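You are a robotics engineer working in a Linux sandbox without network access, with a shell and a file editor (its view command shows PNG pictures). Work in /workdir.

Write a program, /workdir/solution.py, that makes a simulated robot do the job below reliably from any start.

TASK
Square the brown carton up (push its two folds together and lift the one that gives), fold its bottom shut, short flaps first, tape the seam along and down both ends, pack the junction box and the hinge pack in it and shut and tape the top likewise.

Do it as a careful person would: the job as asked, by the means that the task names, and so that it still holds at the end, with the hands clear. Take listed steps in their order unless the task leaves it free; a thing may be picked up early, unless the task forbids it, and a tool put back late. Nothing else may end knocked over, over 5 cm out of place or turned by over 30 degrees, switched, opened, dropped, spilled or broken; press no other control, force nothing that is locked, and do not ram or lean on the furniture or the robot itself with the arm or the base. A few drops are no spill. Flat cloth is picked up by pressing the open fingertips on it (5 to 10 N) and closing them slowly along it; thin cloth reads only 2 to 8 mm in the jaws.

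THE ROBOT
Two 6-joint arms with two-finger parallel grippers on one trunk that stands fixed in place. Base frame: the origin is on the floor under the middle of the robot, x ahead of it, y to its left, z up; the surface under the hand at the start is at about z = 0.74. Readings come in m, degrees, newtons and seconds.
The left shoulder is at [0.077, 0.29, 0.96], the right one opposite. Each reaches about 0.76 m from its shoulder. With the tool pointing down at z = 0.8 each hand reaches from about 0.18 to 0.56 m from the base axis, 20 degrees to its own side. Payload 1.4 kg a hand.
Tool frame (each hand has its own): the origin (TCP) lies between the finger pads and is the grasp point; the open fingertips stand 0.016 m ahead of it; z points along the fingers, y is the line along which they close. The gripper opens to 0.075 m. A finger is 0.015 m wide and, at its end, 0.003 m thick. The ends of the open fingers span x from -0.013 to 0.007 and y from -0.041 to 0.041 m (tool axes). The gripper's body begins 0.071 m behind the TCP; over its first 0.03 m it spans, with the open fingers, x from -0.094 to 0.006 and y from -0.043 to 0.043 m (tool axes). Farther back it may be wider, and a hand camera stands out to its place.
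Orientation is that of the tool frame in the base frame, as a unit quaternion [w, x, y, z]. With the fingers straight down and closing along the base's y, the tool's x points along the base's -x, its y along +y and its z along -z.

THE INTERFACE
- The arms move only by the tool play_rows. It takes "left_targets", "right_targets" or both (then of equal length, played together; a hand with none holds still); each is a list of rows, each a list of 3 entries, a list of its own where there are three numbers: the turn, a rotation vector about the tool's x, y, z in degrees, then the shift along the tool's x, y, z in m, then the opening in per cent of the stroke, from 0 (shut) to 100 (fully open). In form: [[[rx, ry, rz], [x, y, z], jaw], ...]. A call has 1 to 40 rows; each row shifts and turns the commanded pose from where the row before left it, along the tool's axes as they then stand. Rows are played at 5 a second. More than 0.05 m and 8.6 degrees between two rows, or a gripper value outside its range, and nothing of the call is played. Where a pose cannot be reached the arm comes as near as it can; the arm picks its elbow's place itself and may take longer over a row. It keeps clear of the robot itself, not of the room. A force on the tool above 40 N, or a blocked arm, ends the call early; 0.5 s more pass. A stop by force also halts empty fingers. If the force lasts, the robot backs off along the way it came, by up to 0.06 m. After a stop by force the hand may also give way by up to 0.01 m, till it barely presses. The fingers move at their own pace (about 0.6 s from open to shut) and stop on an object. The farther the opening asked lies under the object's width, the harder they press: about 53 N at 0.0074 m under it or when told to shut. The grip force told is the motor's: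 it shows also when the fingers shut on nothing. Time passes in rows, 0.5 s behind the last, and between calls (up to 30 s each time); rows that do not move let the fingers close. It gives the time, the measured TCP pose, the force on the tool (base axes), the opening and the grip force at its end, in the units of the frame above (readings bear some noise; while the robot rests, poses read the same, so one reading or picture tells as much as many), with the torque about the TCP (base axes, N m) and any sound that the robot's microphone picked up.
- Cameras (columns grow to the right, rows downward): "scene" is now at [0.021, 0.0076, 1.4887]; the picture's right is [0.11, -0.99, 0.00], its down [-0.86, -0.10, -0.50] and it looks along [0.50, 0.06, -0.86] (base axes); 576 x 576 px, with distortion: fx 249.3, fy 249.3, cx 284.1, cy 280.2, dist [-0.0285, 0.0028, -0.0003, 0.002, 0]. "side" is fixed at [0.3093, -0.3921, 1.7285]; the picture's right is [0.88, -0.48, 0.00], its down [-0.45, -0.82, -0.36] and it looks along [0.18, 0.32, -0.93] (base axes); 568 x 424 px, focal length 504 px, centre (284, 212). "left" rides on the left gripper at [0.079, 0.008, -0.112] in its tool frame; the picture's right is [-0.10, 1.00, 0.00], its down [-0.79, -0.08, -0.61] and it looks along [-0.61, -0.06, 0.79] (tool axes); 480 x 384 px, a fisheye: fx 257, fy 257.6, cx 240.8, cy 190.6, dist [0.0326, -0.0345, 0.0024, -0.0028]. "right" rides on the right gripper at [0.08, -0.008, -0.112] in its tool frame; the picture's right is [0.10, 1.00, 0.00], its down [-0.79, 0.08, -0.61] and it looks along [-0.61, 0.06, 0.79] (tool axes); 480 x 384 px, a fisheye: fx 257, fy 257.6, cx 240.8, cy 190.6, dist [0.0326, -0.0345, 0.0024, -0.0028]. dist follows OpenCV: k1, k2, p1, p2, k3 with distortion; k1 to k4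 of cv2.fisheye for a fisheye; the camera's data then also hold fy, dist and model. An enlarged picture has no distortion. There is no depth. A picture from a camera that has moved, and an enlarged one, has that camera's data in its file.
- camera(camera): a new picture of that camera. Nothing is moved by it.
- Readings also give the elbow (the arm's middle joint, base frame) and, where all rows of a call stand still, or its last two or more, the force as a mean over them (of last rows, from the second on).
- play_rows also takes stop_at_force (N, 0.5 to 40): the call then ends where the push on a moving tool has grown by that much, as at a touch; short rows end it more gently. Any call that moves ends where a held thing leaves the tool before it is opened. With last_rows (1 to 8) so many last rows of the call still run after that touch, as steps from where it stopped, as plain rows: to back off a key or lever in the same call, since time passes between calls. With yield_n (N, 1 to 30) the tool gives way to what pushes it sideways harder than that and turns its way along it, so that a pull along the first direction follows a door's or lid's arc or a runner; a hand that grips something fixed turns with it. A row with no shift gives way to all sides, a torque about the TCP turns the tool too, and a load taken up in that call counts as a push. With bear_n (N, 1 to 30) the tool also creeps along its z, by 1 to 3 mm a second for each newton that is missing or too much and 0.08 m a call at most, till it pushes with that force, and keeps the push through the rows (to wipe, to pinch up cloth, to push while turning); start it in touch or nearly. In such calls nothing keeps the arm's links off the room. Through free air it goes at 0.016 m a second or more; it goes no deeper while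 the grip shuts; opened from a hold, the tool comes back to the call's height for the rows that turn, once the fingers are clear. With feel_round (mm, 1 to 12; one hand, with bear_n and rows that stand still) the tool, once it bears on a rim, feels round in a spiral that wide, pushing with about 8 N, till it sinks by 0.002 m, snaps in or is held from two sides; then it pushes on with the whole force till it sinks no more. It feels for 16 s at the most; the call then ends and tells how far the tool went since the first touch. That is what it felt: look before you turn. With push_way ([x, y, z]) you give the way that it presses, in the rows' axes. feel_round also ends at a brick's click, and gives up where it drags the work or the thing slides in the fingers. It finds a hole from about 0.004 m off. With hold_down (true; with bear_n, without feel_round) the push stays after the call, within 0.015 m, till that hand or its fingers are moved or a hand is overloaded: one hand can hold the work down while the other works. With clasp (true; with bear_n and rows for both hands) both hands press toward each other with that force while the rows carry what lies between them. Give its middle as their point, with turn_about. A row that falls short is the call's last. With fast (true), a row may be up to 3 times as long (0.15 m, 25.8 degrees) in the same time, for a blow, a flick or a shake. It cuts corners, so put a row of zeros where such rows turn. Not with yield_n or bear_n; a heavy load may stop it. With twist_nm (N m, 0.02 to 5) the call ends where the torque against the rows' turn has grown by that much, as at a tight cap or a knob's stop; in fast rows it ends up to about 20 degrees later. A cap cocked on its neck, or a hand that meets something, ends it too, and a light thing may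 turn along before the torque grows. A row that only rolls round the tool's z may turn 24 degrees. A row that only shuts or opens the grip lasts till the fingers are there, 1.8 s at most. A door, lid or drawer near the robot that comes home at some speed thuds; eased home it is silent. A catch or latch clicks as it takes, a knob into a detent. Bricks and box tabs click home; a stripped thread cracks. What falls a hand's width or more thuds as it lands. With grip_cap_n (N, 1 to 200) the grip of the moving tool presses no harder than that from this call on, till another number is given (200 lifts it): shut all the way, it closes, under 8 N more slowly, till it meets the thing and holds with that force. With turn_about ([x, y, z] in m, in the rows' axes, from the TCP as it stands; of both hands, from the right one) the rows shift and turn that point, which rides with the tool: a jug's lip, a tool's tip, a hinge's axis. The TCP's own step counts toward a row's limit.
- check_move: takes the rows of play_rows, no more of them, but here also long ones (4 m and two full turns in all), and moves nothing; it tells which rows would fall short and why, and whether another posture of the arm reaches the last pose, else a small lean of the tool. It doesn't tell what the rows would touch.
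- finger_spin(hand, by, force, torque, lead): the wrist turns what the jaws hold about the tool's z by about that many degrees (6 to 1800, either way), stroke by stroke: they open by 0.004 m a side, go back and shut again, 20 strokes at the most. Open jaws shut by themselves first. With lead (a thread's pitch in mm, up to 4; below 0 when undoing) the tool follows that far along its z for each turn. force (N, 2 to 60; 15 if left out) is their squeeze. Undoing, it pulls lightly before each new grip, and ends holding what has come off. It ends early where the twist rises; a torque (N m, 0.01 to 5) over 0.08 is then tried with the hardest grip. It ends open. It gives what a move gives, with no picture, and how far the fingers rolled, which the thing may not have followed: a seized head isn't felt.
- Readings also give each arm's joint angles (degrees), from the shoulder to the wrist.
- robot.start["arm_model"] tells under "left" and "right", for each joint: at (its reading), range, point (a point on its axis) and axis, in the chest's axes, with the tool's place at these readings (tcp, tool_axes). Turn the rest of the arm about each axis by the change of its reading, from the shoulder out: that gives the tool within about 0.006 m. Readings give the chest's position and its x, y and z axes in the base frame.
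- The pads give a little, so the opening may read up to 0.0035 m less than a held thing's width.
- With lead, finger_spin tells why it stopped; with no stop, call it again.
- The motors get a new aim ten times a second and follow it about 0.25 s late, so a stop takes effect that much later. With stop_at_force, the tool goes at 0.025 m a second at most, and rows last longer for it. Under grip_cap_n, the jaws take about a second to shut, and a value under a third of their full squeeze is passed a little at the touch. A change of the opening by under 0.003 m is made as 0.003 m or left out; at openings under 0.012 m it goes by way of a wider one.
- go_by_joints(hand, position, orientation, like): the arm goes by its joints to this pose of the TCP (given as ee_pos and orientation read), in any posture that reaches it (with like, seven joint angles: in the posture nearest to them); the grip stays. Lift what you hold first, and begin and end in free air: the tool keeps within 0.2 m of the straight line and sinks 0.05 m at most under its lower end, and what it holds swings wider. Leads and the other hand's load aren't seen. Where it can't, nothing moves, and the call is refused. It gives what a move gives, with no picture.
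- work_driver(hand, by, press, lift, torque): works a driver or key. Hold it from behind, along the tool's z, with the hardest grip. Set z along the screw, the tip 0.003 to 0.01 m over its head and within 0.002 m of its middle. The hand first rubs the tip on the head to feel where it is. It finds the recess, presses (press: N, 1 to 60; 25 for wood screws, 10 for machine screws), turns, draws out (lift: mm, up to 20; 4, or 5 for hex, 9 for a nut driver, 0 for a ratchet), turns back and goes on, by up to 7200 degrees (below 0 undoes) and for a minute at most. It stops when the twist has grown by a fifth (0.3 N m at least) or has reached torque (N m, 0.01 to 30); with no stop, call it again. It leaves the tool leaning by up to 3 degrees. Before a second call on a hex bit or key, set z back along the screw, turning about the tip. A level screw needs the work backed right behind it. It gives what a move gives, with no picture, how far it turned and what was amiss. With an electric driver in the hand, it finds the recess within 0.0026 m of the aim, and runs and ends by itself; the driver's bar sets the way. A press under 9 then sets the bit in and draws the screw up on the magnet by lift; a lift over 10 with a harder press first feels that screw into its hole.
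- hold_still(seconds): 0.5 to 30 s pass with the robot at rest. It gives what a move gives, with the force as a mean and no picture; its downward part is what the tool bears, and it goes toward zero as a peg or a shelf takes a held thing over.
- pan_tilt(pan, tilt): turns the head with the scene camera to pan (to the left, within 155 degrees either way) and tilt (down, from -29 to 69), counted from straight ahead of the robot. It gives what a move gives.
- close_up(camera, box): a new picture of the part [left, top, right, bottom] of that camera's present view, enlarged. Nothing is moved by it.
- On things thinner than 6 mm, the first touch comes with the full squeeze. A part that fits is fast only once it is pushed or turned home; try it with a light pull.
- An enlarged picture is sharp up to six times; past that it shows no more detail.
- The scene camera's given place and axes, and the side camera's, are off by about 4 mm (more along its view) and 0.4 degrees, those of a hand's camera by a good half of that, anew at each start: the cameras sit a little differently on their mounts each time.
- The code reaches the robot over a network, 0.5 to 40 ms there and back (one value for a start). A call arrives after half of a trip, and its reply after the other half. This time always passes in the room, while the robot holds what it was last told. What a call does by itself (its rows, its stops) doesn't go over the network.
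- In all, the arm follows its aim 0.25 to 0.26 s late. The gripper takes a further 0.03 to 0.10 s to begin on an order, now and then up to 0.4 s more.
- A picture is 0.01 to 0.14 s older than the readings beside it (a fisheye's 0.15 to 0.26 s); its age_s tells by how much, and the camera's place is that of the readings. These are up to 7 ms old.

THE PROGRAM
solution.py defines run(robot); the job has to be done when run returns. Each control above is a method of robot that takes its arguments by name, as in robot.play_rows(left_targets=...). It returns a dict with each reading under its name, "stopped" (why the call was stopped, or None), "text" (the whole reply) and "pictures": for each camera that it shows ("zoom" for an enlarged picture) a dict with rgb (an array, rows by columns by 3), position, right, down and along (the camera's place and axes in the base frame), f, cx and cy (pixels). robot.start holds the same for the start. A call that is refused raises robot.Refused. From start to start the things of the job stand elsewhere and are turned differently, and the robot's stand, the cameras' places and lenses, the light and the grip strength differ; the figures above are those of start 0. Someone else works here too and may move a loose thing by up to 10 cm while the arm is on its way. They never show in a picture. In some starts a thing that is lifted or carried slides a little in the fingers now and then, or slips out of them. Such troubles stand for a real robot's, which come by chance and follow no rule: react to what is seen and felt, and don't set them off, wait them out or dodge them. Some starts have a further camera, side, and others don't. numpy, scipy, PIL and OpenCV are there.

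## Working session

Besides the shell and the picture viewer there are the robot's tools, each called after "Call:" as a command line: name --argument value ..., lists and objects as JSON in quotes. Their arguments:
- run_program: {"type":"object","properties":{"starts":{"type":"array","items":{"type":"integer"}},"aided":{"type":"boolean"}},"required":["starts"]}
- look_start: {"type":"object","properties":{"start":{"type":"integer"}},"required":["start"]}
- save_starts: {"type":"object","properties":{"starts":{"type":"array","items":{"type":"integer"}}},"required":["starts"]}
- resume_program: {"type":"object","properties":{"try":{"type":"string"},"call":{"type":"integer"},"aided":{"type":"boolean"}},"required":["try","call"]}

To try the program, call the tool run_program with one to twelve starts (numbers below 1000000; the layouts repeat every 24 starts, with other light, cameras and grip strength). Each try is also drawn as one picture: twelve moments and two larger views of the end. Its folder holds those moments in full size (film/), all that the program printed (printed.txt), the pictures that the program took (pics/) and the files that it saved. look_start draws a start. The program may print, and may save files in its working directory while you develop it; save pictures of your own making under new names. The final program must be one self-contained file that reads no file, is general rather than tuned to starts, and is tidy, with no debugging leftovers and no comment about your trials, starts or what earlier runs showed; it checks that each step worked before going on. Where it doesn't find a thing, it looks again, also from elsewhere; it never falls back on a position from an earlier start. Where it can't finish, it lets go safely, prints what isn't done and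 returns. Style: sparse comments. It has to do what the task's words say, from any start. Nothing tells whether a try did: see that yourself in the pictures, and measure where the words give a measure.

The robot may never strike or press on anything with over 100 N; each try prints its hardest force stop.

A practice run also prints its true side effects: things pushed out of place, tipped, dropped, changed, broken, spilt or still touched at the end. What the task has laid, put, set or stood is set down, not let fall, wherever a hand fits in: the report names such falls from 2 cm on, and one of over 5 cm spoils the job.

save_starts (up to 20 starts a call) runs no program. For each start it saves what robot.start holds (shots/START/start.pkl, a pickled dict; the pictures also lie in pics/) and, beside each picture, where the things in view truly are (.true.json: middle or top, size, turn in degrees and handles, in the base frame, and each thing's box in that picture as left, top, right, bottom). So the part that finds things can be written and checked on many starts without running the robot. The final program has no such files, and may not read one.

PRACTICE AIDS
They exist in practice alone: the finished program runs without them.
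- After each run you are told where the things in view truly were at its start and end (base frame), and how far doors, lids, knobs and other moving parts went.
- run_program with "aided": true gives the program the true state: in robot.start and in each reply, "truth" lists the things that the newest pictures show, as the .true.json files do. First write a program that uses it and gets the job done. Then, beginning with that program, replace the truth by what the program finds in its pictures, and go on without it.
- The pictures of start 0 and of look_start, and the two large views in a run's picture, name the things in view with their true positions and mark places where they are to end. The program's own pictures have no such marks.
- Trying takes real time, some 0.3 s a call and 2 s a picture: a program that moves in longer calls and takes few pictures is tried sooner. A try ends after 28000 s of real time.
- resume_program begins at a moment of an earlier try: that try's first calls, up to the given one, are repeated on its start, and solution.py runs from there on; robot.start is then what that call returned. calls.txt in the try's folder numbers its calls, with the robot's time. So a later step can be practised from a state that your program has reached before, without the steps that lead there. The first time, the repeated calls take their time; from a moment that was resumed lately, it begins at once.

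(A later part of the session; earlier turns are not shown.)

```bash
cd /workdir && cat > solution.py <<'EOF'
def run(robot):
    r = robot.close_up(camera="scene", box=[285,125,425,265]); print(r["text"])
    r = robot.close_up(camera="side", box=[340,10,568,290])
    r = robot.close_up(camera="scene", box=[400,235,500,335])
    r = robot.close_up(camera="right", box=[180,100,350,270])
    r = robot.close_up(camera="scene", box=[290,225,420,355])
    r = robot.close_up(camera="scene", box=[220,220,320,320])
    print(dir(robot))
EOF
python3 - <<'EOF'
import json,pickle,glob
for i in range(24):
    s=pickle.load(open(f'/workdir/shots/{i}/start.pkl','rb'))
    T={}
    for f in glob.glob(f'/workdir/shots/{i}/pics/*.true.json'):
        for t in json.load(open(f))['things']: T[t['name']]=t
    print(i, list(s['pictures'].keys()), s['left_ee_pos'], s['right_ee_pos'], s['head pan, tilt'], s['chest position'])
    for n,t in T.items():
        if 'flap' in n: continue
        print('    ',n,{k:v for k,v in t.items() if k not in('name','box','moves','shut_open')})
EOF
```

```text
0 ['scene', 'right', 'left', 'side'] [0.3037, 0.14, 0.9744] [0.3071, -0.5406, 0.9531] [6.4, 59.8] [0.0, -0.0001, 0.9601]
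     junction box {'centre': [0.461, 0.146, 0.761], 'size': [0.102, 0.054, 0.042], 'yaw': 44.0, 'tilt': 0, 'foot_top_z': [0.74, 0.782]}
     brown carton inside {'top': [0.42, -0.111, 0.813], 'size': [0.188, 0.128], 'yaw': -97.0}
     hinge pack {'centre': [0.564, 0.109, 0.757], 'size': [0.085, 0.05, 0.034], 'yaw': 101.0, 'tilt': 0, 'foot_top_z': [0.74, 0.774]}
     red tape gun {'centre': [0.483, -0.47, 0.769], 'size': [0.307, 0.125, 0.058], 'yaw': -24.0, 'tilt': 0, 'foot_top_z': [0.74, 0.798], 'handles': [[0.391, -0.448, 0.769]]}
     brown carton right wall {'centre': [0.438, -0.285, 0.744], 'axis': [-0.99, 0.12, 0.0], 'pivot': [0.447, -0.215, 0.743], 'now': 2.0}
     brown carton left wall {'centre': [0.463, -0.086, 0.748], 'axis': [-0.99, 0.12, 0.0], 'pivot': [0.454, -0.156, 0.748], 'now': 2.0}
     brown carton back wall {'centre': [0.442, -0.255, 0.75], 'axis': [-0.99, 0.12, 0.0], 'pivot': [0.429, -0.354, 0.748], 'now': 178.0}
1 ['scene', 'right', 'left', 'side'] [0.3539, 0.4794, 0.9552] [0.3777, -0.2586, 0.9537] [-5.8, 53.8] [-0.0001, 0.0, 0.9601]
     brown carton {'centre': [0.587, -0.179, 0.743], 'size': [0.2, 0.091, 0.004], 'yaw': -9.0, 'tilt': 0, 'foot_top_z': [0.741, 0.745]}
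     junction box {'centre': [0.5, 0.09, 0.762], 'size': [0.102, 0.054, 0.042], 'yaw': 120.0, 'tilt': 0, 'foot_top_z': [0.741, 0.783]}
     brown carton inside {'top': [0.581, -0.218, 0.815], 'size': [0.188, 0.128], 'yaw': -9.0}
     hinge pack {'centre': [0.625, 0.17, 0.758], 'size': [0.085, 0.05, 0.034], 'yaw': -166.0, 'tilt': 0, 'foot_top_z': [0.741, 0.775]}
     brown carton left wall {'centre': [0.557, -0.174, 0.749], 'axis': [-0.16, -0.99, 0.0], 'pivot': [0.626, -0.185, 0.75], 'now': 2.0}
     brown carton back wall {'centre': [0.725, -0.202, 0.752], 'axis': [-0.16, -0.99, 0.0], 'pivot': [0.824, -0.218, 0.75], 'now': 178.0}
2 ['scene', 'right', 'left', 'side'] [0.3454, 0.4951, 0.9533] [0.3342, -0.2066, 0.9517] [-12.5, 60.6] [-0.0001, 0.0, 0.96]
     brown carton {'centre': [0.451, -0.108, 0.741], 'size': [0.2, 0.091, 0.004], 'yaw': -91.0, 'tilt': 0, 'foot_top_z': [0.74, 0.743]}
     junction box {'centre': [0.464, 0.092, 0.761], 'size': [0.102, 0.054, 0.042], 'yaw': -3.0, 'tilt': 0, 'foot_top_z': [0.74, 0.782]}
     brown carton inside {'top': [0.411, -0.108, 0.813], 'size': [0.188, 0.128], 'yaw': -91.0}
     hinge pack {'centre': [0.573, 0.054, 0.757], 'size': [0.085, 0.05, 0.034], 'yaw': 57.0, 'tilt': 0, 'foot_top_z': [0.74, 0.774]}
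     brown carton back wall {'centre': [0.449, -0.248, 0.75], 'axis': [-1.0, 0.01, 0.0], 'pivot': [0.448, -0.348, 0.748], 'now': 178.0}
     brown carton left wall {'centre': [0.451, -0.078, 0.748], 'axis': [-1.0, 0.01, 0.0], 'pivot': [0.45, -0.148, 0.748], 'now': 2.0}
     red tape gun {'centre': [0.415, -0.498, 0.769], 'size': [0.307, 0.125, 0.058], 'yaw': 11.0, 'tilt': 0, 'foot_top_z': [0.74, 0.798], 'handles': [[0.327, -0.534, 0.769]]}
     leaflet {'centre': [0.757, -0.242, 0.872], 'size': [0.42, 0.193, 0.265], 'yaw': -103.0, 'tilt': 0, 'foot_top_z': [0.74, 1.005]}
3 ['scene', 'right', 'left', 'side'] [0.3401, 0.503, 0.9469] [0.2532, -0.4807, 1.0106] [-11.6, 46.0] [0.0002, 0.0, 0.9601]
     brown carton {'centre': [0.521, -0.123, 0.734], 'size': [0.2, 0.091, 0.004], 'yaw': -80.0, 'tilt': 0, 'foot_top_z': [0.733, 0.736]}
     junction box {'centre': [0.492, 0.115, 0.754], 'size': [0.102, 0.054, 0.042], 'yaw': 33.0, 'tilt': 0, 'foot_top_z': [0.733, 0.775]}
     brown carton inside {'top': [0.482, -0.13, 0.806], 'size': [0.188, 0.128], 'yaw': -80.0}
     hinge pack {'centre': [0.594, 0.157, 0.75], 'size': [0.085, 0.05, 0.034], 'yaw': -89.0, 'tilt': 0, 'foot_top_z': [0.733, 0.767]}
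     red tape gun {'centre': [0.563, -0.5, 0.762], 'size': [0.307, 0.125, 0.058], 'yaw': -12.0, 'tilt': 0, 'foot_top_z': [0.733, 0.791], 'handles': [[0.467, -0.497, 0.762]]}
     brown carton back wall {'centre': [0.546, -0.261, 0.743], 'axis': [-0.98, -0.17, 0.0], 'pivot': [0.563, -0.359, 0.741], 'now': 178.0}
4 ['scene', 'right', 'left', 'side'] [0.2997, 0.1457, 0.9603] [0.3093, -0.1197, 0.961] [5.3, 57.0] [-0.0, -0.0, 0.9601]
     brown carton {'centre': [0.497, -0.076, 0.751], 'size': [0.2, 0.091, 0.004], 'yaw': -59.0, 'tilt': 0, 'foot_top_z': [0.75, 0.753]}
     junction box {'centre': [0.411, 0.196, 0.771], 'size': [0.102, 0.054, 0.042], 'yaw': -165.0, 'tilt': 0, 'foot_top_z': [0.75, 0.792]}
     brown carton inside {'top': [0.463, -0.096, 0.823], 'size': [0.188, 0.128], 'yaw': -59.0}
     hinge pack {'centre': [0.579, 0.193, 0.767], 'size': [0.085, 0.05, 0.034], 'yaw': -120.0, 'tilt': 0, 'foot_top_z': [0.75, 0.784]}
     brown carton left wall {'centre': [0.481, -0.05, 0.758], 'axis': [-0.86, -0.51, 0.0], 'pivot': [0.517, -0.11, 0.758], 'now': 2.0}
     brown carton back wall {'centre': [0.569, -0.196, 0.76], 'axis': [-0.86, -0.51, 0.0], 'pivot': [0.62, -0.282, 0.758], 'now': 178.0}
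     red tape gun {'centre': [0.558, -0.368, 0.779], 'size': [0.307, 0.125, 0.058], 'yaw': -9.0, 'tilt': 0, 'foot_top_z': [0.75, 0.808], 'handles': [[0.463, -0.37, 0.779]]}
5 ['scene', 'right', 'left', 'side'] [0.3515, 0.4879, 0.9473] [0.3577, -0.2292, 0.9463] [1.2, 64.4] [-0.0, 0.0, 0.9599]
     brown carton {'centre': [0.451, -0.142, 0.738], 'size': [0.2, 0.091, 0.004], 'yaw': -101.0, 'tilt': 0, 'foot_top_z': [0.736, 0.739]}
     junction box {'centre': [0.484, 0.085, 0.757], 'size': [0.102, 0.054, 0.042], 'yaw': 159.0, 'tilt': 0, 'foot_top_z': [0.736, 0.778]}
     brown carton inside {'top': [0.412, -0.134, 0.809], 'size': [0.188, 0.128], 'yaw': -101.0}
     hinge pack {'centre': [0.627, 0.098, 0.753], 'size': [0.085, 0.05, 0.034], 'yaw': -151.0, 'tilt': 0, 'foot_top_z': [0.736, 0.77]}
     brown carton back wall {'centre': [0.423, -0.279, 0.746], 'axis': [-0.98, 0.2, 0.0], 'pivot': [0.403, -0.377, 0.744], 'now': 178.0}
     brown carton left wall {'centre': [0.457, -0.113, 0.744], 'axis': [-0.98, 0.2, 0.0], 'pivot': [0.443, -0.181, 0.745], 'now': 2.0}
     red tape gun {'centre': [0.431, -0.527, 0.765], 'size': [0.307, 0.125, 0.058], 'yaw': -1.0, 'tilt': 0, 'foot_top_z': [0.736, 0.794], 'handles': [[0.337, -0.543, 0.765]]}
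6 ['scene', 'right', 'left', 'side'] [0.2957, 0.4027, 0.9517] [0.3073, -0.245, 0.9558] [-20.1, 48.7] [0.0, -0.0002, 0.9601]
     brown carton {'centre': [0.535, -0.228, 0.746], 'size': [0.2, 0.091, 0.004], 'yaw': -124.0, 'tilt': 0, 'foot_top_z': [0.744, 0.748]}
     junction box {'centre': [0.564, -0.003, 0.765], 'size': [0.102, 0.054, 0.042], 'yaw': -119.0, 'tilt': 0, 'foot_top_z': [0.744, 0.786]}
     brown carton inside {'top': [0.502, -0.206, 0.818], 'size': [0.188, 0.128], 'yaw': -124.0}
     hinge pack {'centre': [0.673, -0.049, 0.761], 'size': [0.085, 0.05, 0.034], 'yaw': -93.0, 'tilt': 0, 'foot_top_z': [0.744, 0.778]}
     brown carton back wall {'centre': [0.457, -0.344, 0.755], 'axis': [-0.83, 0.55, 0.0], 'pivot': [0.402, -0.428, 0.753], 'now': 178.0}
     brown carton left wall {'centre': [0.551, -0.202, 0.752], 'axis': [-0.83, 0.55, 0.0], 'pivot': [0.513, -0.261, 0.753], 'now': 2.0}
7 ['scene', 'right', 'left', 'side'] [0.3084, 0.3765, 0.9466] [0.3322, -0.3096, 1.0012] [-10.9, 52.4] [0.0004, 0.0001, 0.9599]
     brown carton {'centre': [0.485, -0.274, 0.737], 'size': [0.2, 0.091, 0.004], 'yaw': -92.0, 'tilt': 0, 'foot_top_z': [0.736, 0.739]}
     junction box {'centre': [0.453, -0.063, 0.757], 'size': [0.102, 0.054, 0.042], 'yaw': 105.0, 'tilt': 0, 'foot_top_z': [0.736, 0.778]}
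     brown carton inside {'top': [0.445, -0.272, 0.809], 'size': [0.188, 0.128], 'yaw': -92.0}
     hinge pack {'centre': [0.606, -0.019, 0.753], 'size': [0.085, 0.05, 0.034], 'yaw': 84.0, 'tilt': 0, 'foot_top_z': [0.736, 0.77]}
     brown carton left wall {'centre': [0.486, -0.244, 0.744], 'axis': [-1.0, 0.04, 0.0], 'pivot': [0.483, -0.314, 0.744], 'now': 2.0}
     brown carton back wall {'centre': [0.479, -0.414, 0.746], 'axis': [-1.0, 0.04, 0.0], 'pivot': [0.475, -0.514, 0.744], 'now': 178.0}
8 ['scene', 'right', 'left', 'side'] [0.2521, 0.3057, 1.0048] [0.2683, 0.0193, 0.957] [27.3, 60.0] [-0.0, 0.0, 0.9599]
     brown carton {'centre': [0.415, 0.121, 0.746], 'size': [0.2, 0.091, 0.004], 'yaw': -33.0, 'tilt': 0, 'foot_top_z': [0.745, 0.748]}
     junction box {'centre': [0.337, 0.323, 0.766], 'size': [0.102, 0.054, 0.042], 'yaw': -11.0, 'tilt': 0, 'foot_top_z': [0.745, 0.787]}
     brown carton inside {'top': [0.393, 0.088, 0.818], 'size': [0.188, 0.128], 'yaw': -33.0}
     hinge pack {'centre': [0.438, 0.363, 0.762], 'size': [0.085, 0.05, 0.034], 'yaw': -83.0, 'tilt': 0, 'foot_top_z': [0.745, 0.779]}
     brown carton left wall {'centre': [0.389, 0.137, 0.753], 'axis': [-0.55, -0.83, 0.0], 'pivot': [0.448, 0.099, 0.753], 'now': 2.0}
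     brown carton back wall {'centre': [0.531, 0.044, 0.755], 'axis': [-0.55, -0.83, 0.0], 'pivot': [0.615, -0.012, 0.753], 'now': 178.0}
9 ['scene', 'right', 'left', 'side'] [0.2509, 0.4756, 1.0028] [0.3382, -0.5042, 0.947] [-5.4, 62.3] [0.0, -0.0001, 0.96]
     junction box {'centre': [0.472, 0.145, 0.756], 'size': [0.102, 0.054, 0.042], 'yaw': 92.0, 'tilt': 0, 'foot_top_z': [0.735, 0.777]}
     brown carton inside {'top': [0.461, -0.028, 0.809], 'size': [0.188, 0.128], 'yaw': -104.0}
     hinge pack {'centre': [0.566, 0.19, 0.752], 'size': [0.085, 0.05, 0.034], 'yaw': -95.0, 'tilt': 0, 'foot_top_z': [0.735, 0.769]}
     red tape gun {'centre': [0.518, -0.466, 0.764], 'size': [0.307, 0.125, 0.058], 'yaw': 9.0, 'tilt': 0, 'foot_top_z': [0.735, 0.793], 'handles': [[0.429, -0.497, 0.764]]}
     brown carton right wall {'centre': [0.459, -0.203, 0.739], 'axis': [-0.97, 0.24, 0.0], 'pivot': [0.476, -0.135, 0.739], 'now': 2.0}
     brown carton back wall {'centre': [0.466, -0.174, 0.746], 'axis': [-0.97, 0.24, 0.0], 'pivot': [0.442, -0.271, 0.744], 'now': 178.0}
10 ['scene', 'right', 'left', 'side'] [0.238, 0.4937, 0.9852] [0.2816, -0.4312, 0.9558] [16.7, 54.9] [0.0001, 0.0002, 0.9598]
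     brown carton {'centre': [0.485, -0.015, 0.75], 'size': [0.2, 0.091, 0.004], 'yaw': -84.0, 'tilt': 0, 'foot_top_z': [0.748, 0.752]}
     junction box {'centre': [0.399, 0.188, 0.769], 'size': [0.102, 0.054, 0.042], 'yaw': -84.0, 'tilt': 0, 'foot_top_z': [0.748, 0.79]}
     brown carton inside {'top': [0.446, -0.019, 0.822], 'size': [0.188, 0.128], 'yaw': -84.0}
     hinge pack {'centre': [0.544, 0.283, 0.765], 'size': [0.085, 0.05, 0.034], 'yaw': 23.0, 'tilt': 0, 'foot_top_z': [0.748, 0.782]}
     red tape gun {'centre': [0.555, -0.399, 0.777], 'size': [0.307, 0.125, 0.058], 'yaw': 6.0, 'tilt': 0, 'foot_top_z': [0.748, 0.806], 'handles': [[0.464, -0.426, 0.777]]}
     brown carton back wall {'centre': [0.499, -0.154, 0.759], 'axis': [-0.99, -0.1, 0.0], 'pivot': [0.509, -0.253, 0.757], 'now': 178.0}
11 ['scene', 'right', 'left', 'side'] [0.394, 0.4171, 0.9446] [0.2914, -0.3338, 0.943] [-18.6, 61.5] [0.0, -0.0001, 0.96]
     brown carton {'centre': [0.356, -0.25, 0.733], 'size': [0.2, 0.091, 0.004], 'yaw': -115.0, 'tilt': 0, 'foot_top_z': [0.731, 0.735]}
     junction box {'centre': [0.441, 0.071, 0.752], 'size': [0.102, 0.054, 0.042], 'yaw': -9.0, 'tilt': 0, 'foot_top_z': [0.731, 0.773]}
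     brown carton inside {'top': [0.32, -0.233, 0.805], 'size': [0.188, 0.128], 'yaw': -115.0}
     hinge pack {'centre': [0.548, 0.014, 0.748], 'size': [0.085, 0.05, 0.034], 'yaw': 42.0, 'tilt': 0, 'foot_top_z': [0.731, 0.765]}
     brown carton back wall {'centre': [0.297, -0.377, 0.742], 'axis': [-0.91, 0.42, 0.0], 'pivot': [0.255, -0.467, 0.74], 'now': 178.0}
     brown carton left wall {'centre': [0.369, -0.223, 0.74], 'axis': [-0.91, 0.42, 0.0], 'pivot': [0.339, -0.286, 0.74], 'now': 2.0}
     red tape gun {'centre': [0.371, -0.604, 0.76], 'size': [0.307, 0.125, 0.058], 'yaw': -24.0, 'tilt': 0, 'foot_top_z': [0.731, 0.789], 'handles': [[0.279, -0.581, 0.76]]}
     leaflet {'centre': [0.698, -0.28, 0.864], 'size': [0.42, 0.193, 0.265], 'yaw': -107.0, 'tilt': 0, 'foot_top_z': [0.731, 0.997]}
12 ['scene', 'right', 'left', 'side'] [0.359, 0.4769, 0.9417] [0.3172, -0.2335, 1.0034] [-4.1, 57.8] [-0.0001, -0.0, 0.96]
     brown carton {'centre': [0.54, -0.177, 0.732], 'size': [0.2, 0.091, 0.004], 'yaw': -120.0, 'tilt': 0, 'foot_top_z': [0.73, 0.734]}
     junction box {'centre': [0.508, 0.024, 0.751], 'size': [0.102, 0.054, 0.042], 'yaw': -85.0, 'tilt': 0, 'foot_top_z': [0.73, 0.772]}
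     brown carton inside {'top': [0.506, -0.158, 0.804], 'size': [0.188, 0.128], 'yaw': -120.0}
     hinge pack {'centre': [0.652, 0.101, 0.747], 'size': [0.085, 0.05, 0.034], 'yaw': 86.0, 'tilt': 0, 'foot_top_z': [0.73, 0.764]}
     brown carton back wall {'centre': [0.471, -0.299, 0.741], 'axis': [-0.87, 0.49, 0.0], 'pivot': [0.422, -0.386, 0.739], 'now': 178.0}
     brown carton left wall {'centre': [0.555, -0.151, 0.738], 'axis': [-0.87, 0.49, 0.0], 'pivot': [0.521, -0.212, 0.739], 'now': 2.0}
     red tape gun {'centre': [0.511, -0.5, 0.759], 'size': [0.307, 0.125, 0.058], 'yaw': 1.0, 'tilt': 0, 'foot_top_z': [0.73, 0.788], 'handles': [[0.418, -0.519, 0.759]]}
13 ['scene', 'right', 'left', 'side'] [0.3594, 0.4704, 0.9454] [0.2837, -0.1739, 1.0131] [-14.7, 57.2] [0.0, -0.0001, 0.9599]
     brown carton {'centre': [0.512, -0.172, 0.733], 'size': [0.2, 0.091, 0.004], 'yaw': -68.0, 'tilt': 0, 'foot_top_z': [0.731, 0.735]}
     junction box {'centre': [0.407, 0.082, 0.752], 'size': [0.102, 0.054, 0.042], 'yaw': -131.0, 'tilt': 0, 'foot_top_z': [0.731, 0.773]}
     brown carton inside {'top': [0.475, -0.187, 0.805], 'size': [0.188, 0.128], 'yaw': -68.0}
     hinge pack {'centre': [0.587, 0.084, 0.748], 'size': [0.085, 0.05, 0.034], 'yaw': -113.0, 'tilt': 0, 'foot_top_z': [0.731, 0.765]}
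     brown carton left wall {'centre': [0.501, -0.144, 0.739], 'axis': [-0.93, -0.37, 0.0], 'pivot': [0.527, -0.209, 0.74], 'now': 2.0}
     brown carton back wall {'centre': [0.564, -0.302, 0.742], 'axis': [-0.93, -0.37, 0.0], 'pivot': [0.601, -0.394, 0.74], 'now': 178.0}
14 ['scene', 'right', 'left', 'side'] [0.3554, 0.4841, 0.944] [0.378, -0.2498, 0.9422] [4.2, 68.8] [0.0001, 0.0002, 0.96]
     brown carton {'centre': [0.487, -0.181, 0.732], 'size': [0.2, 0.091, 0.004], 'yaw': -112.0, 'tilt': 0, 'foot_top_z': [0.73, 0.734]}
     junction box {'centre': [0.371, 0.148, 0.751], 'size': [0.102, 0.054, 0.042], 'yaw': -108.0, 'tilt': 0, 'foot_top_z': [0.73, 0.772]}
     brown carton inside {'top': [0.45, -0.166, 0.804], 'size': [0.188, 0.128], 'yaw': -112.0}
     hinge pack {'centre': [0.494, 0.15, 0.747], 'size': [0.085, 0.05, 0.034], 'yaw': 26.0, 'tilt': 0, 'foot_top_z': [0.73, 0.764]}
     brown carton back wall {'centre': [0.433, -0.311, 0.741], 'axis': [-0.92, 0.38, 0.0], 'pivot': [0.395, -0.403, 0.739], 'now': 178.0}
     brown carton left wall {'centre': [0.498, -0.154, 0.738], 'axis': [-0.92, 0.38, 0.0], 'pivot': [0.471, -0.218, 0.739], 'now': 2.0}
     red tape gun {'centre': [0.529, -0.509, 0.759], 'size': [0.307, 0.125, 0.058], 'yaw': 20.0, 'tilt': 0, 'foot_top_z': [0.73, 0.788], 'handles': [[0.446, -0.556, 0.759]]}
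     leaflet {'centre': [0.724, -0.052, 0.863], 'size': [0.42, 0.193, 0.265], 'yaw': -80.0, 'tilt': 0, 'foot_top_z': [0.73, 0.996]}
15 ['scene', 'right', 'left', 'side'] [0.2774, 0.4381, 0.9897] [0.3459, -0.1879, 0.9601] [-10.0, 56.6] [0.0002, -0.0, 0.9599]
     brown carton {'centre': [0.47, -0.144, 0.749], 'size': [0.2, 0.091, 0.004], 'yaw': -87.0, 'tilt': 0, 'foot_top_z': [0.748, 0.751]}
     junction box {'centre': [0.493, 0.123, 0.769], 'size': [0.102, 0.054, 0.042], 'yaw': 64.0, 'tilt': 0, 'foot_top_z': [0.748, 0.79]}
     brown carton inside {'top': [0.43, -0.146, 0.821], 'size': [0.188, 0.128], 'yaw': -87.0}
     hinge pack {'centre': [0.606, 0.137, 0.765], 'size': [0.085, 0.05, 0.034], 'yaw': 145.0, 'tilt': 0, 'foot_top_z': [0.748, 0.782]}
     brown carton left wall {'centre': [0.468, -0.114, 0.756], 'axis': [-1.0, -0.06, 0.0], 'pivot': [0.472, -0.183, 0.756], 'now': 2.0}
     brown carton back wall {'centre': [0.478, -0.283, 0.758], 'axis': [-1.0, -0.06, 0.0], 'pivot': [0.484, -0.383, 0.756], 'now': 178.0}
     red tape gun {'centre': [0.449, -0.501, 0.777], 'size': [0.307, 0.125, 0.058], 'yaw': -13.0, 'tilt': 0, 'foot_top_z': [0.748, 0.806], 'handles': [[0.354, -0.497, 0.777]]}
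16 ['scene', 'right', 'left', 'side'] [0.3071, 0.3772, 0.9494] [0.2688, -0.2886, 0.9748] [-10.6, 46.7] [-0.0, 0.0, 0.9601]
     brown carton {'centre': [0.519, -0.291, 0.742], 'size': [0.2, 0.091, 0.004], 'yaw': -68.0, 'tilt': 0, 'foot_top_z': [0.741, 0.744]}
     junction box {'centre': [0.544, -0.055, 0.762], 'size': [0.102, 0.054, 0.042], 'yaw': 119.0, 'tilt': 0, 'foot_top_z': [0.741, 0.783]}
     brown carton inside {'top': [0.482, -0.306, 0.814], 'size': [0.188, 0.128], 'yaw': -68.0}
     hinge pack {'centre': [0.698, -0.039, 0.758], 'size': [0.085, 0.05, 0.034], 'yaw': 114.0, 'tilt': 0, 'foot_top_z': [0.741, 0.775]}
     brown carton left wall {'centre': [0.508, -0.263, 0.749], 'axis': [-0.93, -0.37, 0.0], 'pivot': [0.534, -0.328, 0.749], 'now': 2.0}
     brown carton back wall {'centre': [0.571, -0.421, 0.751], 'axis': [-0.93, -0.37, 0.0], 'pivot': [0.609, -0.514, 0.749], 'now': 178.0}
17 ['scene', 'right', 'left', 'side'] [0.2775, 0.4442, 0.9539] [0.3394, -0.1985, 0.9571] [-9.4, 64.4] [-0.0002, 0.0, 0.9601]
     brown carton {'centre': [0.496, -0.148, 0.747], 'size': [0.2, 0.091, 0.004], 'yaw': -88.0, 'tilt': 0, 'foot_top_z': [0.745, 0.748]}
     junction box {'centre': [0.432, 0.146, 0.766], 'size': [0.102, 0.054, 0.042], 'yaw': 65.0, 'tilt': 0, 'foot_top_z': [0.745, 0.787]}
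     brown carton inside {'top': [0.456, -0.15, 0.818], 'size': [0.188, 0.128], 'yaw': -88.0}
     hinge pack {'centre': [0.571, 0.169, 0.762], 'size': [0.085, 0.05, 0.034], 'yaw': 31.0, 'tilt': 0, 'foot_top_z': [0.745, 0.779]}
     brown carton left wall {'centre': [0.495, -0.118, 0.753], 'axis': [-1.0, -0.03, 0.0], 'pivot': [0.497, -0.188, 0.754], 'now': 2.0}
     brown carton back wall {'centre': [0.5, -0.288, 0.756], 'axis': [-1.0, -0.03, 0.0], 'pivot': [0.503, -0.388, 0.754], 'now': 178.0}
     red tape gun {'centre': [0.497, -0.504, 0.774], 'size': [0.307, 0.125, 0.058], 'yaw': 24.0, 'tilt': 0, 'foot_top_z': [0.745, 0.803], 'handles': [[0.418, -0.558, 0.774]]}
     leaflet {'centre': [0.714, -0.131, 0.878], 'size': [0.42, 0.193, 0.265], 'yaw': -85.0, 'tilt': 0, 'foot_top_z': [0.745, 1.01]}
18 ['scene', 'right', 'left', 'side'] [0.307, 0.1265, 1.002] [0.3766, -0.1765, 0.9507] [-12.3, 65.0] [-0.0001, -0.0002, 0.96]
     brown carton {'centre': [0.348, -0.097, 0.742], 'size': [0.2, 0.091, 0.004], 'yaw': -71.0, 'tilt': 0, 'foot_top_z': [0.74, 0.744]}
     junction box {'centre': [0.33, 0.09, 0.761], 'size': [0.102, 0.054, 0.042], 'yaw': 3.0, 'tilt': 0, 'foot_top_z': [0.74, 0.782]}
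     brown carton inside {'top': [0.311, -0.11, 0.814], 'size': [0.188, 0.128], 'yaw': -71.0}
     hinge pack {'centre': [0.479, 0.093, 0.757], 'size': [0.085, 0.05, 0.034], 'yaw': 113.0, 'tilt': 0, 'foot_top_z': [0.74, 0.774]}
     brown carton back wall {'centre': [0.393, -0.23, 0.751], 'axis': [-0.95, -0.32, 0.0], 'pivot': [0.426, -0.324, 0.749], 'now': 178.0}
     brown carton left wall {'centre': [0.338, -0.069, 0.748], 'axis': [-0.95, -0.32, 0.0], 'pivot': [0.361, -0.135, 0.749], 'now': 2.0}
     leaflet {'centre': [0.656, -0.202, 0.873], 'size': [0.42, 0.193, 0.265], 'yaw': -95.0, 'tilt': 0, 'foot_top_z': [0.74, 1.006]}
     red tape gun {'centre': [0.315, -0.486, 0.769], 'size': [0.307, 0.125, 0.058], 'yaw': 1.0, 'tilt': 0, 'foot_top_z': [0.74, 0.798], 'handles': [[0.222, -0.505, 0.769]]}
19 ['scene', 'right', 'left', 'side'] [0.3443, 0.192, 0.9699] [0.3495, -0.486, 0.9467] [16.6, 64.8] [-0.0, 0.0001, 0.96]
     brown carton {'centre': [0.398, -0.022, 0.735], 'size': [0.2, 0.091, 0.004], 'yaw': -95.0, 'tilt': 0, 'foot_top_z': [0.733, 0.736]}
     junction box {'centre': [0.356, 0.209, 0.754], 'size': [0.102, 0.054, 0.042], 'yaw': -91.0, 'tilt': 0, 'foot_top_z': [0.733, 0.775]}
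     brown carton inside {'top': [0.359, -0.019, 0.806], 'size': [0.188, 0.128], 'yaw': -95.0}
     hinge pack {'centre': [0.478, 0.175, 0.75], 'size': [0.085, 0.05, 0.034], 'yaw': 53.0, 'tilt': 0, 'foot_top_z': [0.733, 0.767]}
     red tape gun {'centre': [0.489, -0.459, 0.762], 'size': [0.307, 0.125, 0.058], 'yaw': 30.0, 'tilt': 0, 'foot_top_z': [0.733, 0.791], 'handles': [[0.417, -0.52, 0.762]]}
     brown carton left wall {'centre': [0.401, 0.008, 0.741], 'axis': [-1.0, 0.08, 0.0], 'pivot': [0.395, -0.062, 0.742], 'now': 2.0}
     brown carton right wall {'centre': [0.385, -0.192, 0.737], 'axis': [-1.0, 0.08, 0.0], 'pivot': [0.39, -0.122, 0.736], 'now': 2.0}
     brown carton back wall {'centre': [0.387, -0.162, 0.744], 'axis': [-1.0, 0.08, 0.0], 'pivot': [0.379, -0.261, 0.742], 'now': 178.0}
20 ['scene', 'right', 'left', 'side'] [0.3451, 0.4972, 0.9502] [0.3326, -0.213, 0.9476] [4.4, 64.8] [-0.0002, -0.0002, 0.9599]
     brown carton {'centre': [0.548, -0.132, 0.738], 'size': [0.2, 0.091, 0.004], 'yaw': -121.0, 'tilt': 0, 'foot_top_z': [0.736, 0.74]}
     junction box {'centre': [0.504, 0.087, 0.757], 'size': [0.102, 0.054, 0.042], 'yaw': 63.0, 'tilt': 0, 'foot_top_z': [0.736, 0.778]}
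     brown carton inside {'top': [0.514, -0.112, 0.81], 'size': [0.188, 0.128], 'yaw': -121.0}
     hinge pack {'centre': [0.679, 0.094, 0.753], 'size': [0.085, 0.05, 0.034], 'yaw': -127.0, 'tilt': 0, 'foot_top_z': [0.736, 0.77]}
     brown carton back wall {'centre': [0.477, -0.252, 0.747], 'axis': [-0.86, 0.51, 0.0], 'pivot': [0.426, -0.338, 0.745], 'now': 178.0}
     brown carton left wall {'centre': [0.563, -0.106, 0.744], 'axis': [-0.86, 0.51, 0.0], 'pivot': [0.527, -0.166, 0.745], 'now': 2.0}
     red tape gun {'centre': [0.451, -0.544, 0.765], 'size': [0.307, 0.125, 0.058], 'yaw': -14.0, 'tilt': 0, 'foot_top_z': [0.736, 0.794], 'handles': [[0.356, -0.539, 0.765]]}
21 ['scene', 'right', 'left', 'side'] [0.2631, 0.4684, 1.005] [0.3493, -0.1797, 0.9514] [14.6, 62.8] [0.0002, -0.0, 0.96]
     brown carton {'centre': [0.417, -0.077, 0.742], 'size': [0.2, 0.091, 0.004], 'yaw': -122.0, 'tilt': 0, 'foot_top_z': [0.74, 0.744]}
     junction box {'centre': [0.338, 0.137, 0.761], 'size': [0.102, 0.054, 0.042], 'yaw': 1.0, 'tilt': 0, 'foot_top_z': [0.74, 0.782]}
     brown carton inside {'top': [0.383, -0.056, 0.814], 'size': [0.188, 0.128], 'yaw': -122.0}
     hinge pack {'centre': [0.478, 0.152, 0.757], 'size': [0.085, 0.05, 0.034], 'yaw': 95.0, 'tilt': 0, 'foot_top_z': [0.74, 0.774]}
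     brown carton back wall {'centre': [0.342, -0.195, 0.751], 'axis': [-0.85, 0.53, 0.0], 'pivot': [0.289, -0.28, 0.749], 'now': 178.0}
     brown carton left wall {'centre': [0.433, -0.051, 0.749], 'axis': [-0.85, 0.53, 0.0], 'pivot': [0.395, -0.111, 0.749], 'now': 2.0}
     leaflet {'centre': [0.67, -0.097, 0.873], 'size': [0.42, 0.193, 0.265], 'yaw': -93.0, 'tilt': 0, 'foot_top_z': [0.74, 1.006]}
     red tape gun {'centre': [0.444, -0.514, 0.769], 'size': [0.307, 0.125, 0.058], 'yaw': -24.0, 'tilt': 0, 'foot_top_z': [0.74, 0.798], 'handles': [[0.351, -0.491, 0.769]]}
22 ['scene', 'right', 'left', 'side'] [0.3456, 0.4967, 0.9511] [0.3266, -0.2195, 0.9492] [-7.8, 51.7] [-0.0001, -0.0001, 0.96]
     brown carton {'centre': [0.423, -0.138, 0.739], 'size': [0.2, 0.091, 0.004], 'yaw': -38.0, 'tilt': 0, 'foot_top_z': [0.737, 0.741]}
     junction box {'centre': [0.473, 0.183, 0.758], 'size': [0.102, 0.054, 0.042], 'yaw': 28.0, 'tilt': 0, 'foot_top_z': [0.737, 0.779]}
     brown carton inside {'top': [0.399, -0.169, 0.811], 'size': [0.188, 0.128], 'yaw': -38.0}
     hinge pack {'centre': [0.608, 0.173, 0.754], 'size': [0.085, 0.05, 0.034], 'yaw': -123.0, 'tilt': 0, 'foot_top_z': [0.737, 0.771]}
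     brown carton left wall {'centre': [0.399, -0.119, 0.745], 'axis': [-0.61, -0.79, 0.0], 'pivot': [0.454, -0.162, 0.746], 'now': 2.0}
     brown carton back wall {'centre': [0.533, -0.224, 0.748], 'axis': [-0.61, -0.79, 0.0], 'pivot': [0.612, -0.285, 0.746], 'now': 178.0}
     red tape gun {'centre': [0.412, -0.466, 0.766], 'size': [0.307, 0.125, 0.058], 'yaw': 1.0, 'tilt': 0, 'foot_top_z': [0.737, 0.795], 'handles': [[0.319, -0.485, 0.766]]}
23 ['scene', 'right', 'left', 'side'] [0.2952, 0.4077, 0.9528] [0.3276, -0.2174, 0.9538] [-11.2, 61.5] [-0.0, -0.0001, 0.96]
     brown carton {'centre': [0.444, -0.166, 0.744], 'size': [0.2, 0.091, 0.004], 'yaw': -75.0, 'tilt': 0, 'foot_top_z': [0.742, 0.745]}
     junction box {'centre': [0.509, 0.003, 0.763], 'size': [0.102, 0.054, 0.042], 'yaw': -160.0, 'tilt': 0, 'foot_top_z': [0.742, 0.784]}
     brown carton inside {'top': [0.405, -0.176, 0.815], 'size': [0.188, 0.128], 'yaw': -75.0}
     hinge pack {'centre': [0.618, -0.035, 0.759], 'size': [0.085, 0.05, 0.034], 'yaw': -118.0, 'tilt': 0, 'foot_top_z': [0.742, 0.776]}
     brown carton left wall {'centre': [0.436, -0.137, 0.75], 'axis': [-0.97, -0.26, 0.0], 'pivot': [0.454, -0.205, 0.751], 'now': 2.0}
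     brown carton back wall {'centre': [0.479, -0.301, 0.753], 'axis': [-0.97, -0.26, 0.0], 'pivot': [0.505, -0.398, 0.751], 'now': 178.0}
     leaflet {'centre': [0.762, -0.273, 0.875], 'size': [0.42, 0.193, 0.265], 'yaw': -96.0, 'tilt': 0, 'foot_top_z': [0.742, 1.007]}
```

Call:
run_program --starts '[0]'

```text
start 0: the program ran to its end; ended at 0 s after 6 calls; force stops 0; side effects: none; picture: runs/003_start0/film.png
truly, at the start (base frame, m): junction box middle [0.461, 0.146, 0.761], turned 44.0 degrees; brown carton inside top [0.42, -0.111, 0.813], turned -97.0 degrees; hinge pack middle [0.564, 0.109, 0.757], turned 101.0 degrees; red tape gun middle [0.483, -0.47, 0.769], turned -24.0 degrees; brown carton left bottom flap middle [0.386, -0.077, 0.748], turned to 0.0 degrees (shut 90.0, open 0.0); brown carton right bottom flap middle [0.361, -0.275, 0.744], turned to -0.0 degrees (shut 90.0, open 0.0); brown carton front bottom flap middle [0.378, -0.106, 0.741], turned to 0.0 degrees (shut 90.0, open 0.0); brown carton right wall middle [0.438, -0.285, 0.744], turned to 2.0 degrees (shut 90.0, open 0.0); brown carton left wall middle [0.463, -0.086, 0.748], turned to 2.0 degrees (shut 90.0, open 0.0); brown carton back bottom flap middle [0.361, -0.245, 0.75], turned to 0.0 degrees (shut 90.0, open 0.0); brown carton back wall middle [0.442, -0.255, 0.75], turned to 178.0 degrees (shut 90.0, open 0.0); brown carton back top flap middle [0.522, -0.265, 0.75], turned to 0.0 degrees (shut 90.0, open 0.0); brown carton left top flap middle [0.54, -0.096, 0.748], turned to 0.0 degrees (shut 90.0, open 0.0); brown carton front top flap middle [0.54, -0.126, 0.741], turned to 0.0 degrees (shut 90.0, open 0.0)
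truly, at the end (base frame, m): brown carton middle [0.459, -0.116, 0.741], turned -97.0 degrees; junction box middle [0.461, 0.146, 0.761], turned 44.0 degrees; brown carton inside top [0.42, -0.111, 0.813], turned -97.0 degrees; hinge pack middle [0.564, 0.109, 0.757], turned 101.0 degrees; red tape gun middle [0.483, -0.47, 0.769], turned -24.0 degrees; brown carton left bottom flap middle [0.386, -0.077, 0.748], turned to 0.0 degrees (shut 90.0, open 0.0); brown carton right bottom flap middle [0.361, -0.275, 0.744], turned to -0.0 degrees (shut 90.0, open 0.0); brown carton front bottom flap middle [0.378, -0.106, 0.741], turned to 0.0 degrees (shut 90.0, open 0.0); brown carton right wall middle [0.438, -0.285, 0.744], turned to 2.0 degrees (shut 90.0, open 0.0); brown carton left wall middle [0.463, -0.086, 0.748], turned to 2.0 degrees (shut 90.0, open 0.0); brown carton back bottom flap middle [0.361, -0.245, 0.75], turned to 0.0 degrees (shut 90.0, open 0.0); brown carton back wall middle [0.442, -0.255, 0.75], turned to 178.0 degrees (shut 90.0, open 0.0); brown carton back top flap middle [0.522, -0.265, 0.75], turned to 0.0 degrees (shut 90.0, open 0.0); brown carton left top flap middle [0.54, -0.096, 0.748], turned to 0.0 degrees (shut 90.0, open 0.0); brown carton front top flap middle [0.54, -0.126, 0.741], turned to 0.0 degrees (shut 90.0, open 0.0)
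truly, parts that move: brown carton left bottom flap turns from 90 (shut) to 0 (open) degrees: 0 at the start, 0 to 0 on the way, 0 at the end; brown carton right bottom flap turns from 90 (shut) to 0 (open) degrees: -0 at the start, -0 to -0 on the way, -0 at the end; brown carton front bottom flap turns from 90 (shut) to 0 (open) degrees: 0 at the start, 0 to 0 on the way, 0 at the end; brown carton right wall turns from 90 (shut) to 0 (open) degrees: 2 at the start, 2 to 2 on the way, 2 at the end; brown carton left wall turns from 90 (shut) to 0 (open) degrees: 2 at the start, 2 to 2 on the way, 2 at the end; brown carton back bottom flap turns from 90 (shut) to 0 (open) degrees: 0 at the start, 0 to 0 on the way, 0 at the end; brown carton back wall turns from 90 (shut) to 0 (open) degrees: 178 at the start, 178 to 178 on the way, 178 at the end; brown carton back top flap turns from 90 (shut) to 0 (open) degrees: 0 at the start, 0 to 0 on the way, 0 at the end
4.04 times; it has an f, cx and cy of its own
['Refused', '__class__', '__copy__', '__deepcopy__', '__delattr__', '__dict__', '__dir__', '__doc__', '__eq__', '__firstlineno__', '__format__', '__ge__', '__getattr__', '__getattribute__', '__getstate__', '__gt__', '__hash__', '__init__', '__init_subclass__', '__le__', '__lt__', '__module__', '__ne__', '__new__', '__reduce__', '__reduce_ex__', '__repr__', '__setattr__', '__sizeof__', '__static_attributes__', '__str__', '__subclasshook__', '__weakref__', '_answer', '_n', 'start']
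```

```bash
cd /workdir && ls -R runs/003_start0 && cat runs/003_start0/calls.txt && cat runs/003_start0/pics/*.json; python3 -c "
from PIL import Image
import glob
for f in sorted(glob.glob('runs/003_start0/**/*.png',recursive=True)+glob.glob('runs/003_start0/**/*.jpg',recursive=True)): print(f, Image.open(f).size)"; pip list 2>/dev/null
```

```text
runs/003_start0:
calls.txt
film
film.png
pics
printed.txt
solution.py

runs/003_start0/film:
00_0s.png
01_0s.png
02_0s.png
03_0s.png
04_0s.png
05_0s.png
06_0s.png
07_0s.png
08_0s.png
09_0s.png
10_0s.png
11_0s.png

runs/003_start0/pics:
000_left.json
000_left.png
000_right.json
000_right.png
000_scene.json
000_scene.png
000_side.json
000_side.png
001_zoom.json
001_zoom.png
002_zoom.json
002_zoom.png
003_zoom.json
003_zoom.png
004_zoom.json
004_zoom.png
005_zoom.json
005_zoom.png
006_zoom.json
006_zoom.png
1 0.0 s close_up
2 0.1 s close_up
3 0.1 s close_up
4 0.1 s close_up
5 0.1 s close_up
6 0.1 s close_up
{"position": [0.2239, 0.1476, 1.0872], "right": [0.1091, 0.994, 0.0073], "down": [0.7821, -0.0903, 0.6165], "along": [0.6135, -0.0616, -0.7873], "f": 257.0, "cx": 240.8, "cy": 190.6, "fy": 257.6, "dist": [0.0326, -0.0345, 0.0024, -0.0028], "model": "fisheye", "age_s": 0.211}{"position": [0.228, -0.5468, 1.0653], "right": [-0.0849, 0.9963, -0.0156], "down": [0.7858, 0.0765, 0.6138], "along": [0.6126, 0.0398, -0.7894], "f": 257.0, "cx": 240.8, "cy": 190.6, "fy": 257.6, "dist": [0.0326, -0.0345, 0.0024, -0.0028], "model": "fisheye", "age_s": 0.216}{"position": [0.021, 0.0076, 1.4887], "right": [0.1119, -0.9937, 0.0], "down": [-0.8592, -0.0968, -0.5025], "along": [0.4993, 0.0562, -0.8646], "f": 249.3, "cx": 284.1, "cy": 280.2, "fy": 249.3, "dist": [-0.0285, 0.0028, -0.0003, 0.002, 0], "model": "radial", "age_s": 0.026}{"position":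 [0.3093, -0.3921, 1.7285], "right": [0.8764, -0.4816, 0.0], "down": [-0.4485, -0.8162, -0.3642], "along": [0.1754, 0.3192, -0.9313], "f": 504.2, "cx": 284.0, "cy": 212.0, "age_s": 0.056}{"position": [0.021, 0.0076, 1.4887], "right": [0.1119, -0.9937, 0.0], "down": [-0.8592, -0.0968, -0.5025], "along": [0.4993, 0.0562, -0.8646], "f": 1007.2, "cx": -2.3, "cy": 637.4, "age_s": 0.032}{"position": [0.3093, -0.3921, 1.7285], "right": [0.8764, -0.4816, 0.0], "down": [-0.4485, -0.8162, -0.3642], "along": [0.1754, 0.3192, -0.9313], "f": 763.5, "cx": 137.9, "cy": 305.9, "age_s": 0.106}{"position": [0.021, 0.0076, 1.4887], "right": [0.1119, -0.9937, 0.0], "down": [-0.8592, -0.0968, -0.5025], "along": [0.4993, 0.0562, -0.8646], "f": 1391.6, "cx": -649.2, "cy": 260.2, "age_s": 0.039}{"position": [0.2279, -0.5469, 1.0653], "right": [-0.0845, 0.9963, -0.0158], "down": [0.7858, 0.0764, 0.6138], "along": [0.6127, 0.0394, -0.7894], "f": 660.9, "cx": 167.3, "cy": 256.8, "age_s": 0.216}{"position": [0.021, 0.0076, 1.4887], "right": [0.1119, -0.9937, 0.0], "down": [-0.8592, -0.0968, -0.5025], "along": [0.4993, 0.0562, -0.8646], "f": 1095.6, "cx": -25.8, "cy": 244.1, "age_s": 0.046}{"position": [0.021, 0.0076, 1.4887], "right": [0.1119, -0.9937, 0.0], "down": [-0.8592, -0.0968, -0.5025], "along": [0.4993, 0.0562, -0.8646], "f": 1430.9, "cx": 369.7, "cy": 346.9, "age_s": 0.042}runs/003_start0/film.png (1280, 1000)
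runs/003_start0/film/00_0s.png (640, 400)
runs/003_start0/film/01_0s.png (640, 400)
runs/003_start0/film/02_0s.png (640, 400)
runs/003_start0/film/03_0s.png (640, 400)
runs/003_start0/film/04_0s.png (640, 400)
runs/003_start0/film/05_0s.png (640, 400)
runs/003_start0/film/06_0s.png (640, 400)
runs/003_start0/film/07_0s.png (640, 400)
runs/003_start0/film/08_0s.png (640, 400)
runs/003_start0/film/09_0s.png (640, 400)
runs/003_start0/film/10_0s.png (640, 400)
runs/003_start0/film/11_0s.png (640, 400)
runs/003_start0/pics/000_left.png (480, 384)
runs/003_start0/pics/000_right.png (480, 384)
runs/003_start0/pics/000_scene.png (576, 576)
runs/003_start0/pics/000_side.png (568, 424)
runs/003_start0/pics/001_zoom.png (576, 576)
runs/003_start0/pics/002_zoom.png (568, 424)
runs/003_start0/pics/003_zoom.png (576, 576)
runs/003_start0/pics/004_zoom.png (480, 480)
runs/003_start0/pics/005_zoom.png (576, 576)
runs/003_start0/pics/006_zoom.png (576, 576)
```

View /workdir/runs/003_start0/film.png

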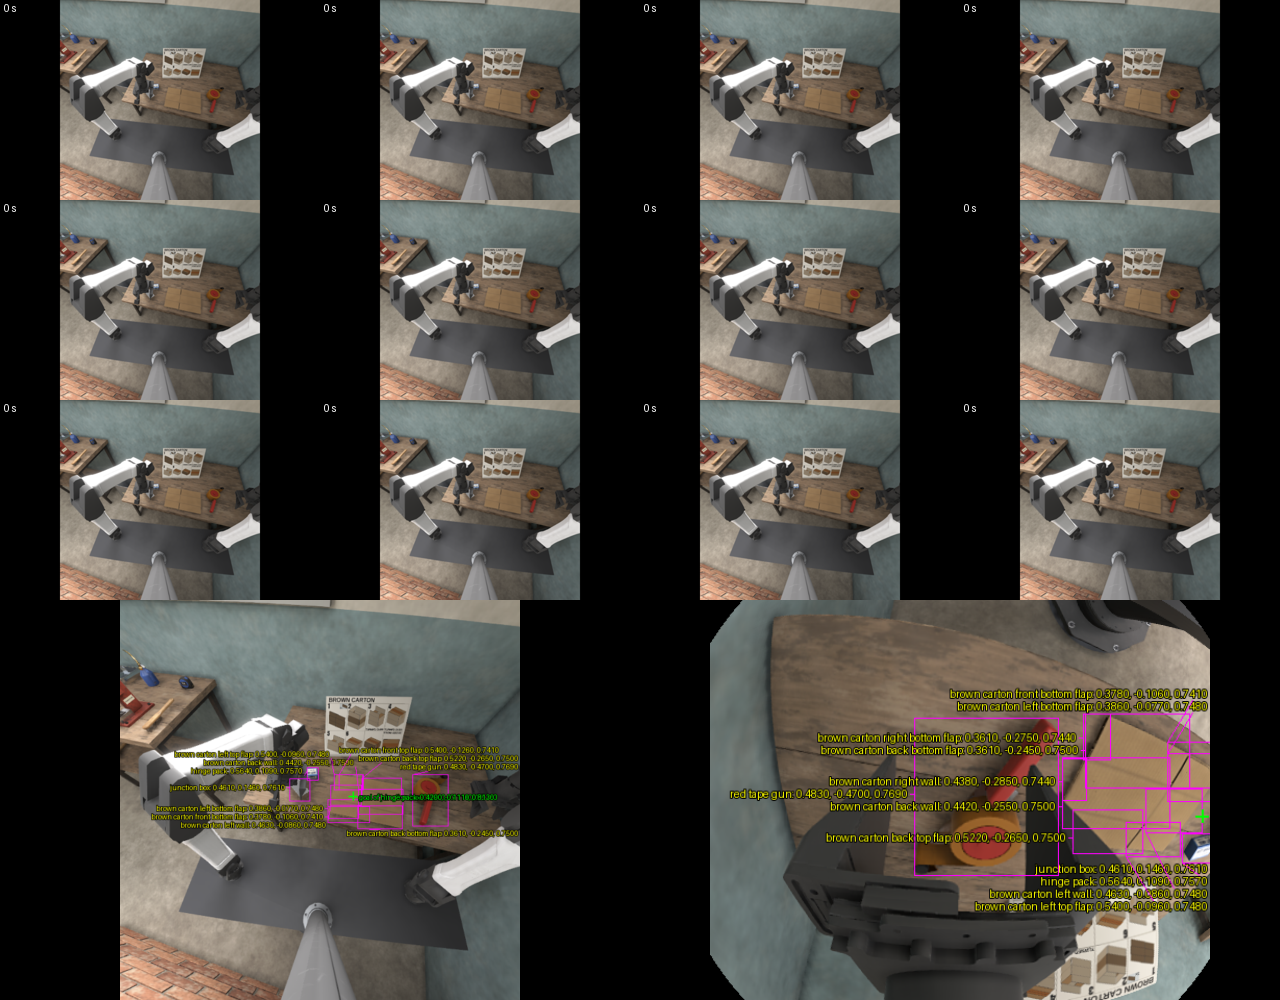

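```bash
cd /workdir && mkdir -p tools v && cat > tools/mont.py <<'EOF'
import sys
from PIL import Image, ImageDraw
def mont(files,out,cols=3,h=420):
    ims=[]
    for f in files:
        im=Image.open(f).convert('RGB') if isinstance(f,str) else f
        im=im.resize((int(im.width*h/im.height),h),Image.LANCZOS)
        if isinstance(f,str): ImageDraw.Draw(im).text((3,3),'/'.join(f.split('/')[-3:]).replace('pics/','').replace('.png',''),fill=(255,255,0))
        ims.append(im)
    w=max(i.width for i in ims); rows=(len(ims)+cols-1)//cols
    M=Image.new('RGB',(w*min(cols,len(ims)),h*rows))
    for k,i in enumerate(ims): M.paste(i,((k%cols)*w,(k//cols)*h))
    M.save(out)
if __name__=='__main__':
    mont(sys.argv[4:],sys.argv[1],int(sys.argv[2]),int(sys.argv[3]))
EOF
python3 -c "
from PIL import Image
im=Image.open('runs/003_start0/pics/001_zoom.png'); im.resize((1152,1152),Image.LANCZOS).crop((0,50,1152,950)).save('v/a.png')"
python3 tools/mont.py v/b.png 2 560 runs/003_start0/pics/00[3456]_zoom.png
```

```text
(no output)
```

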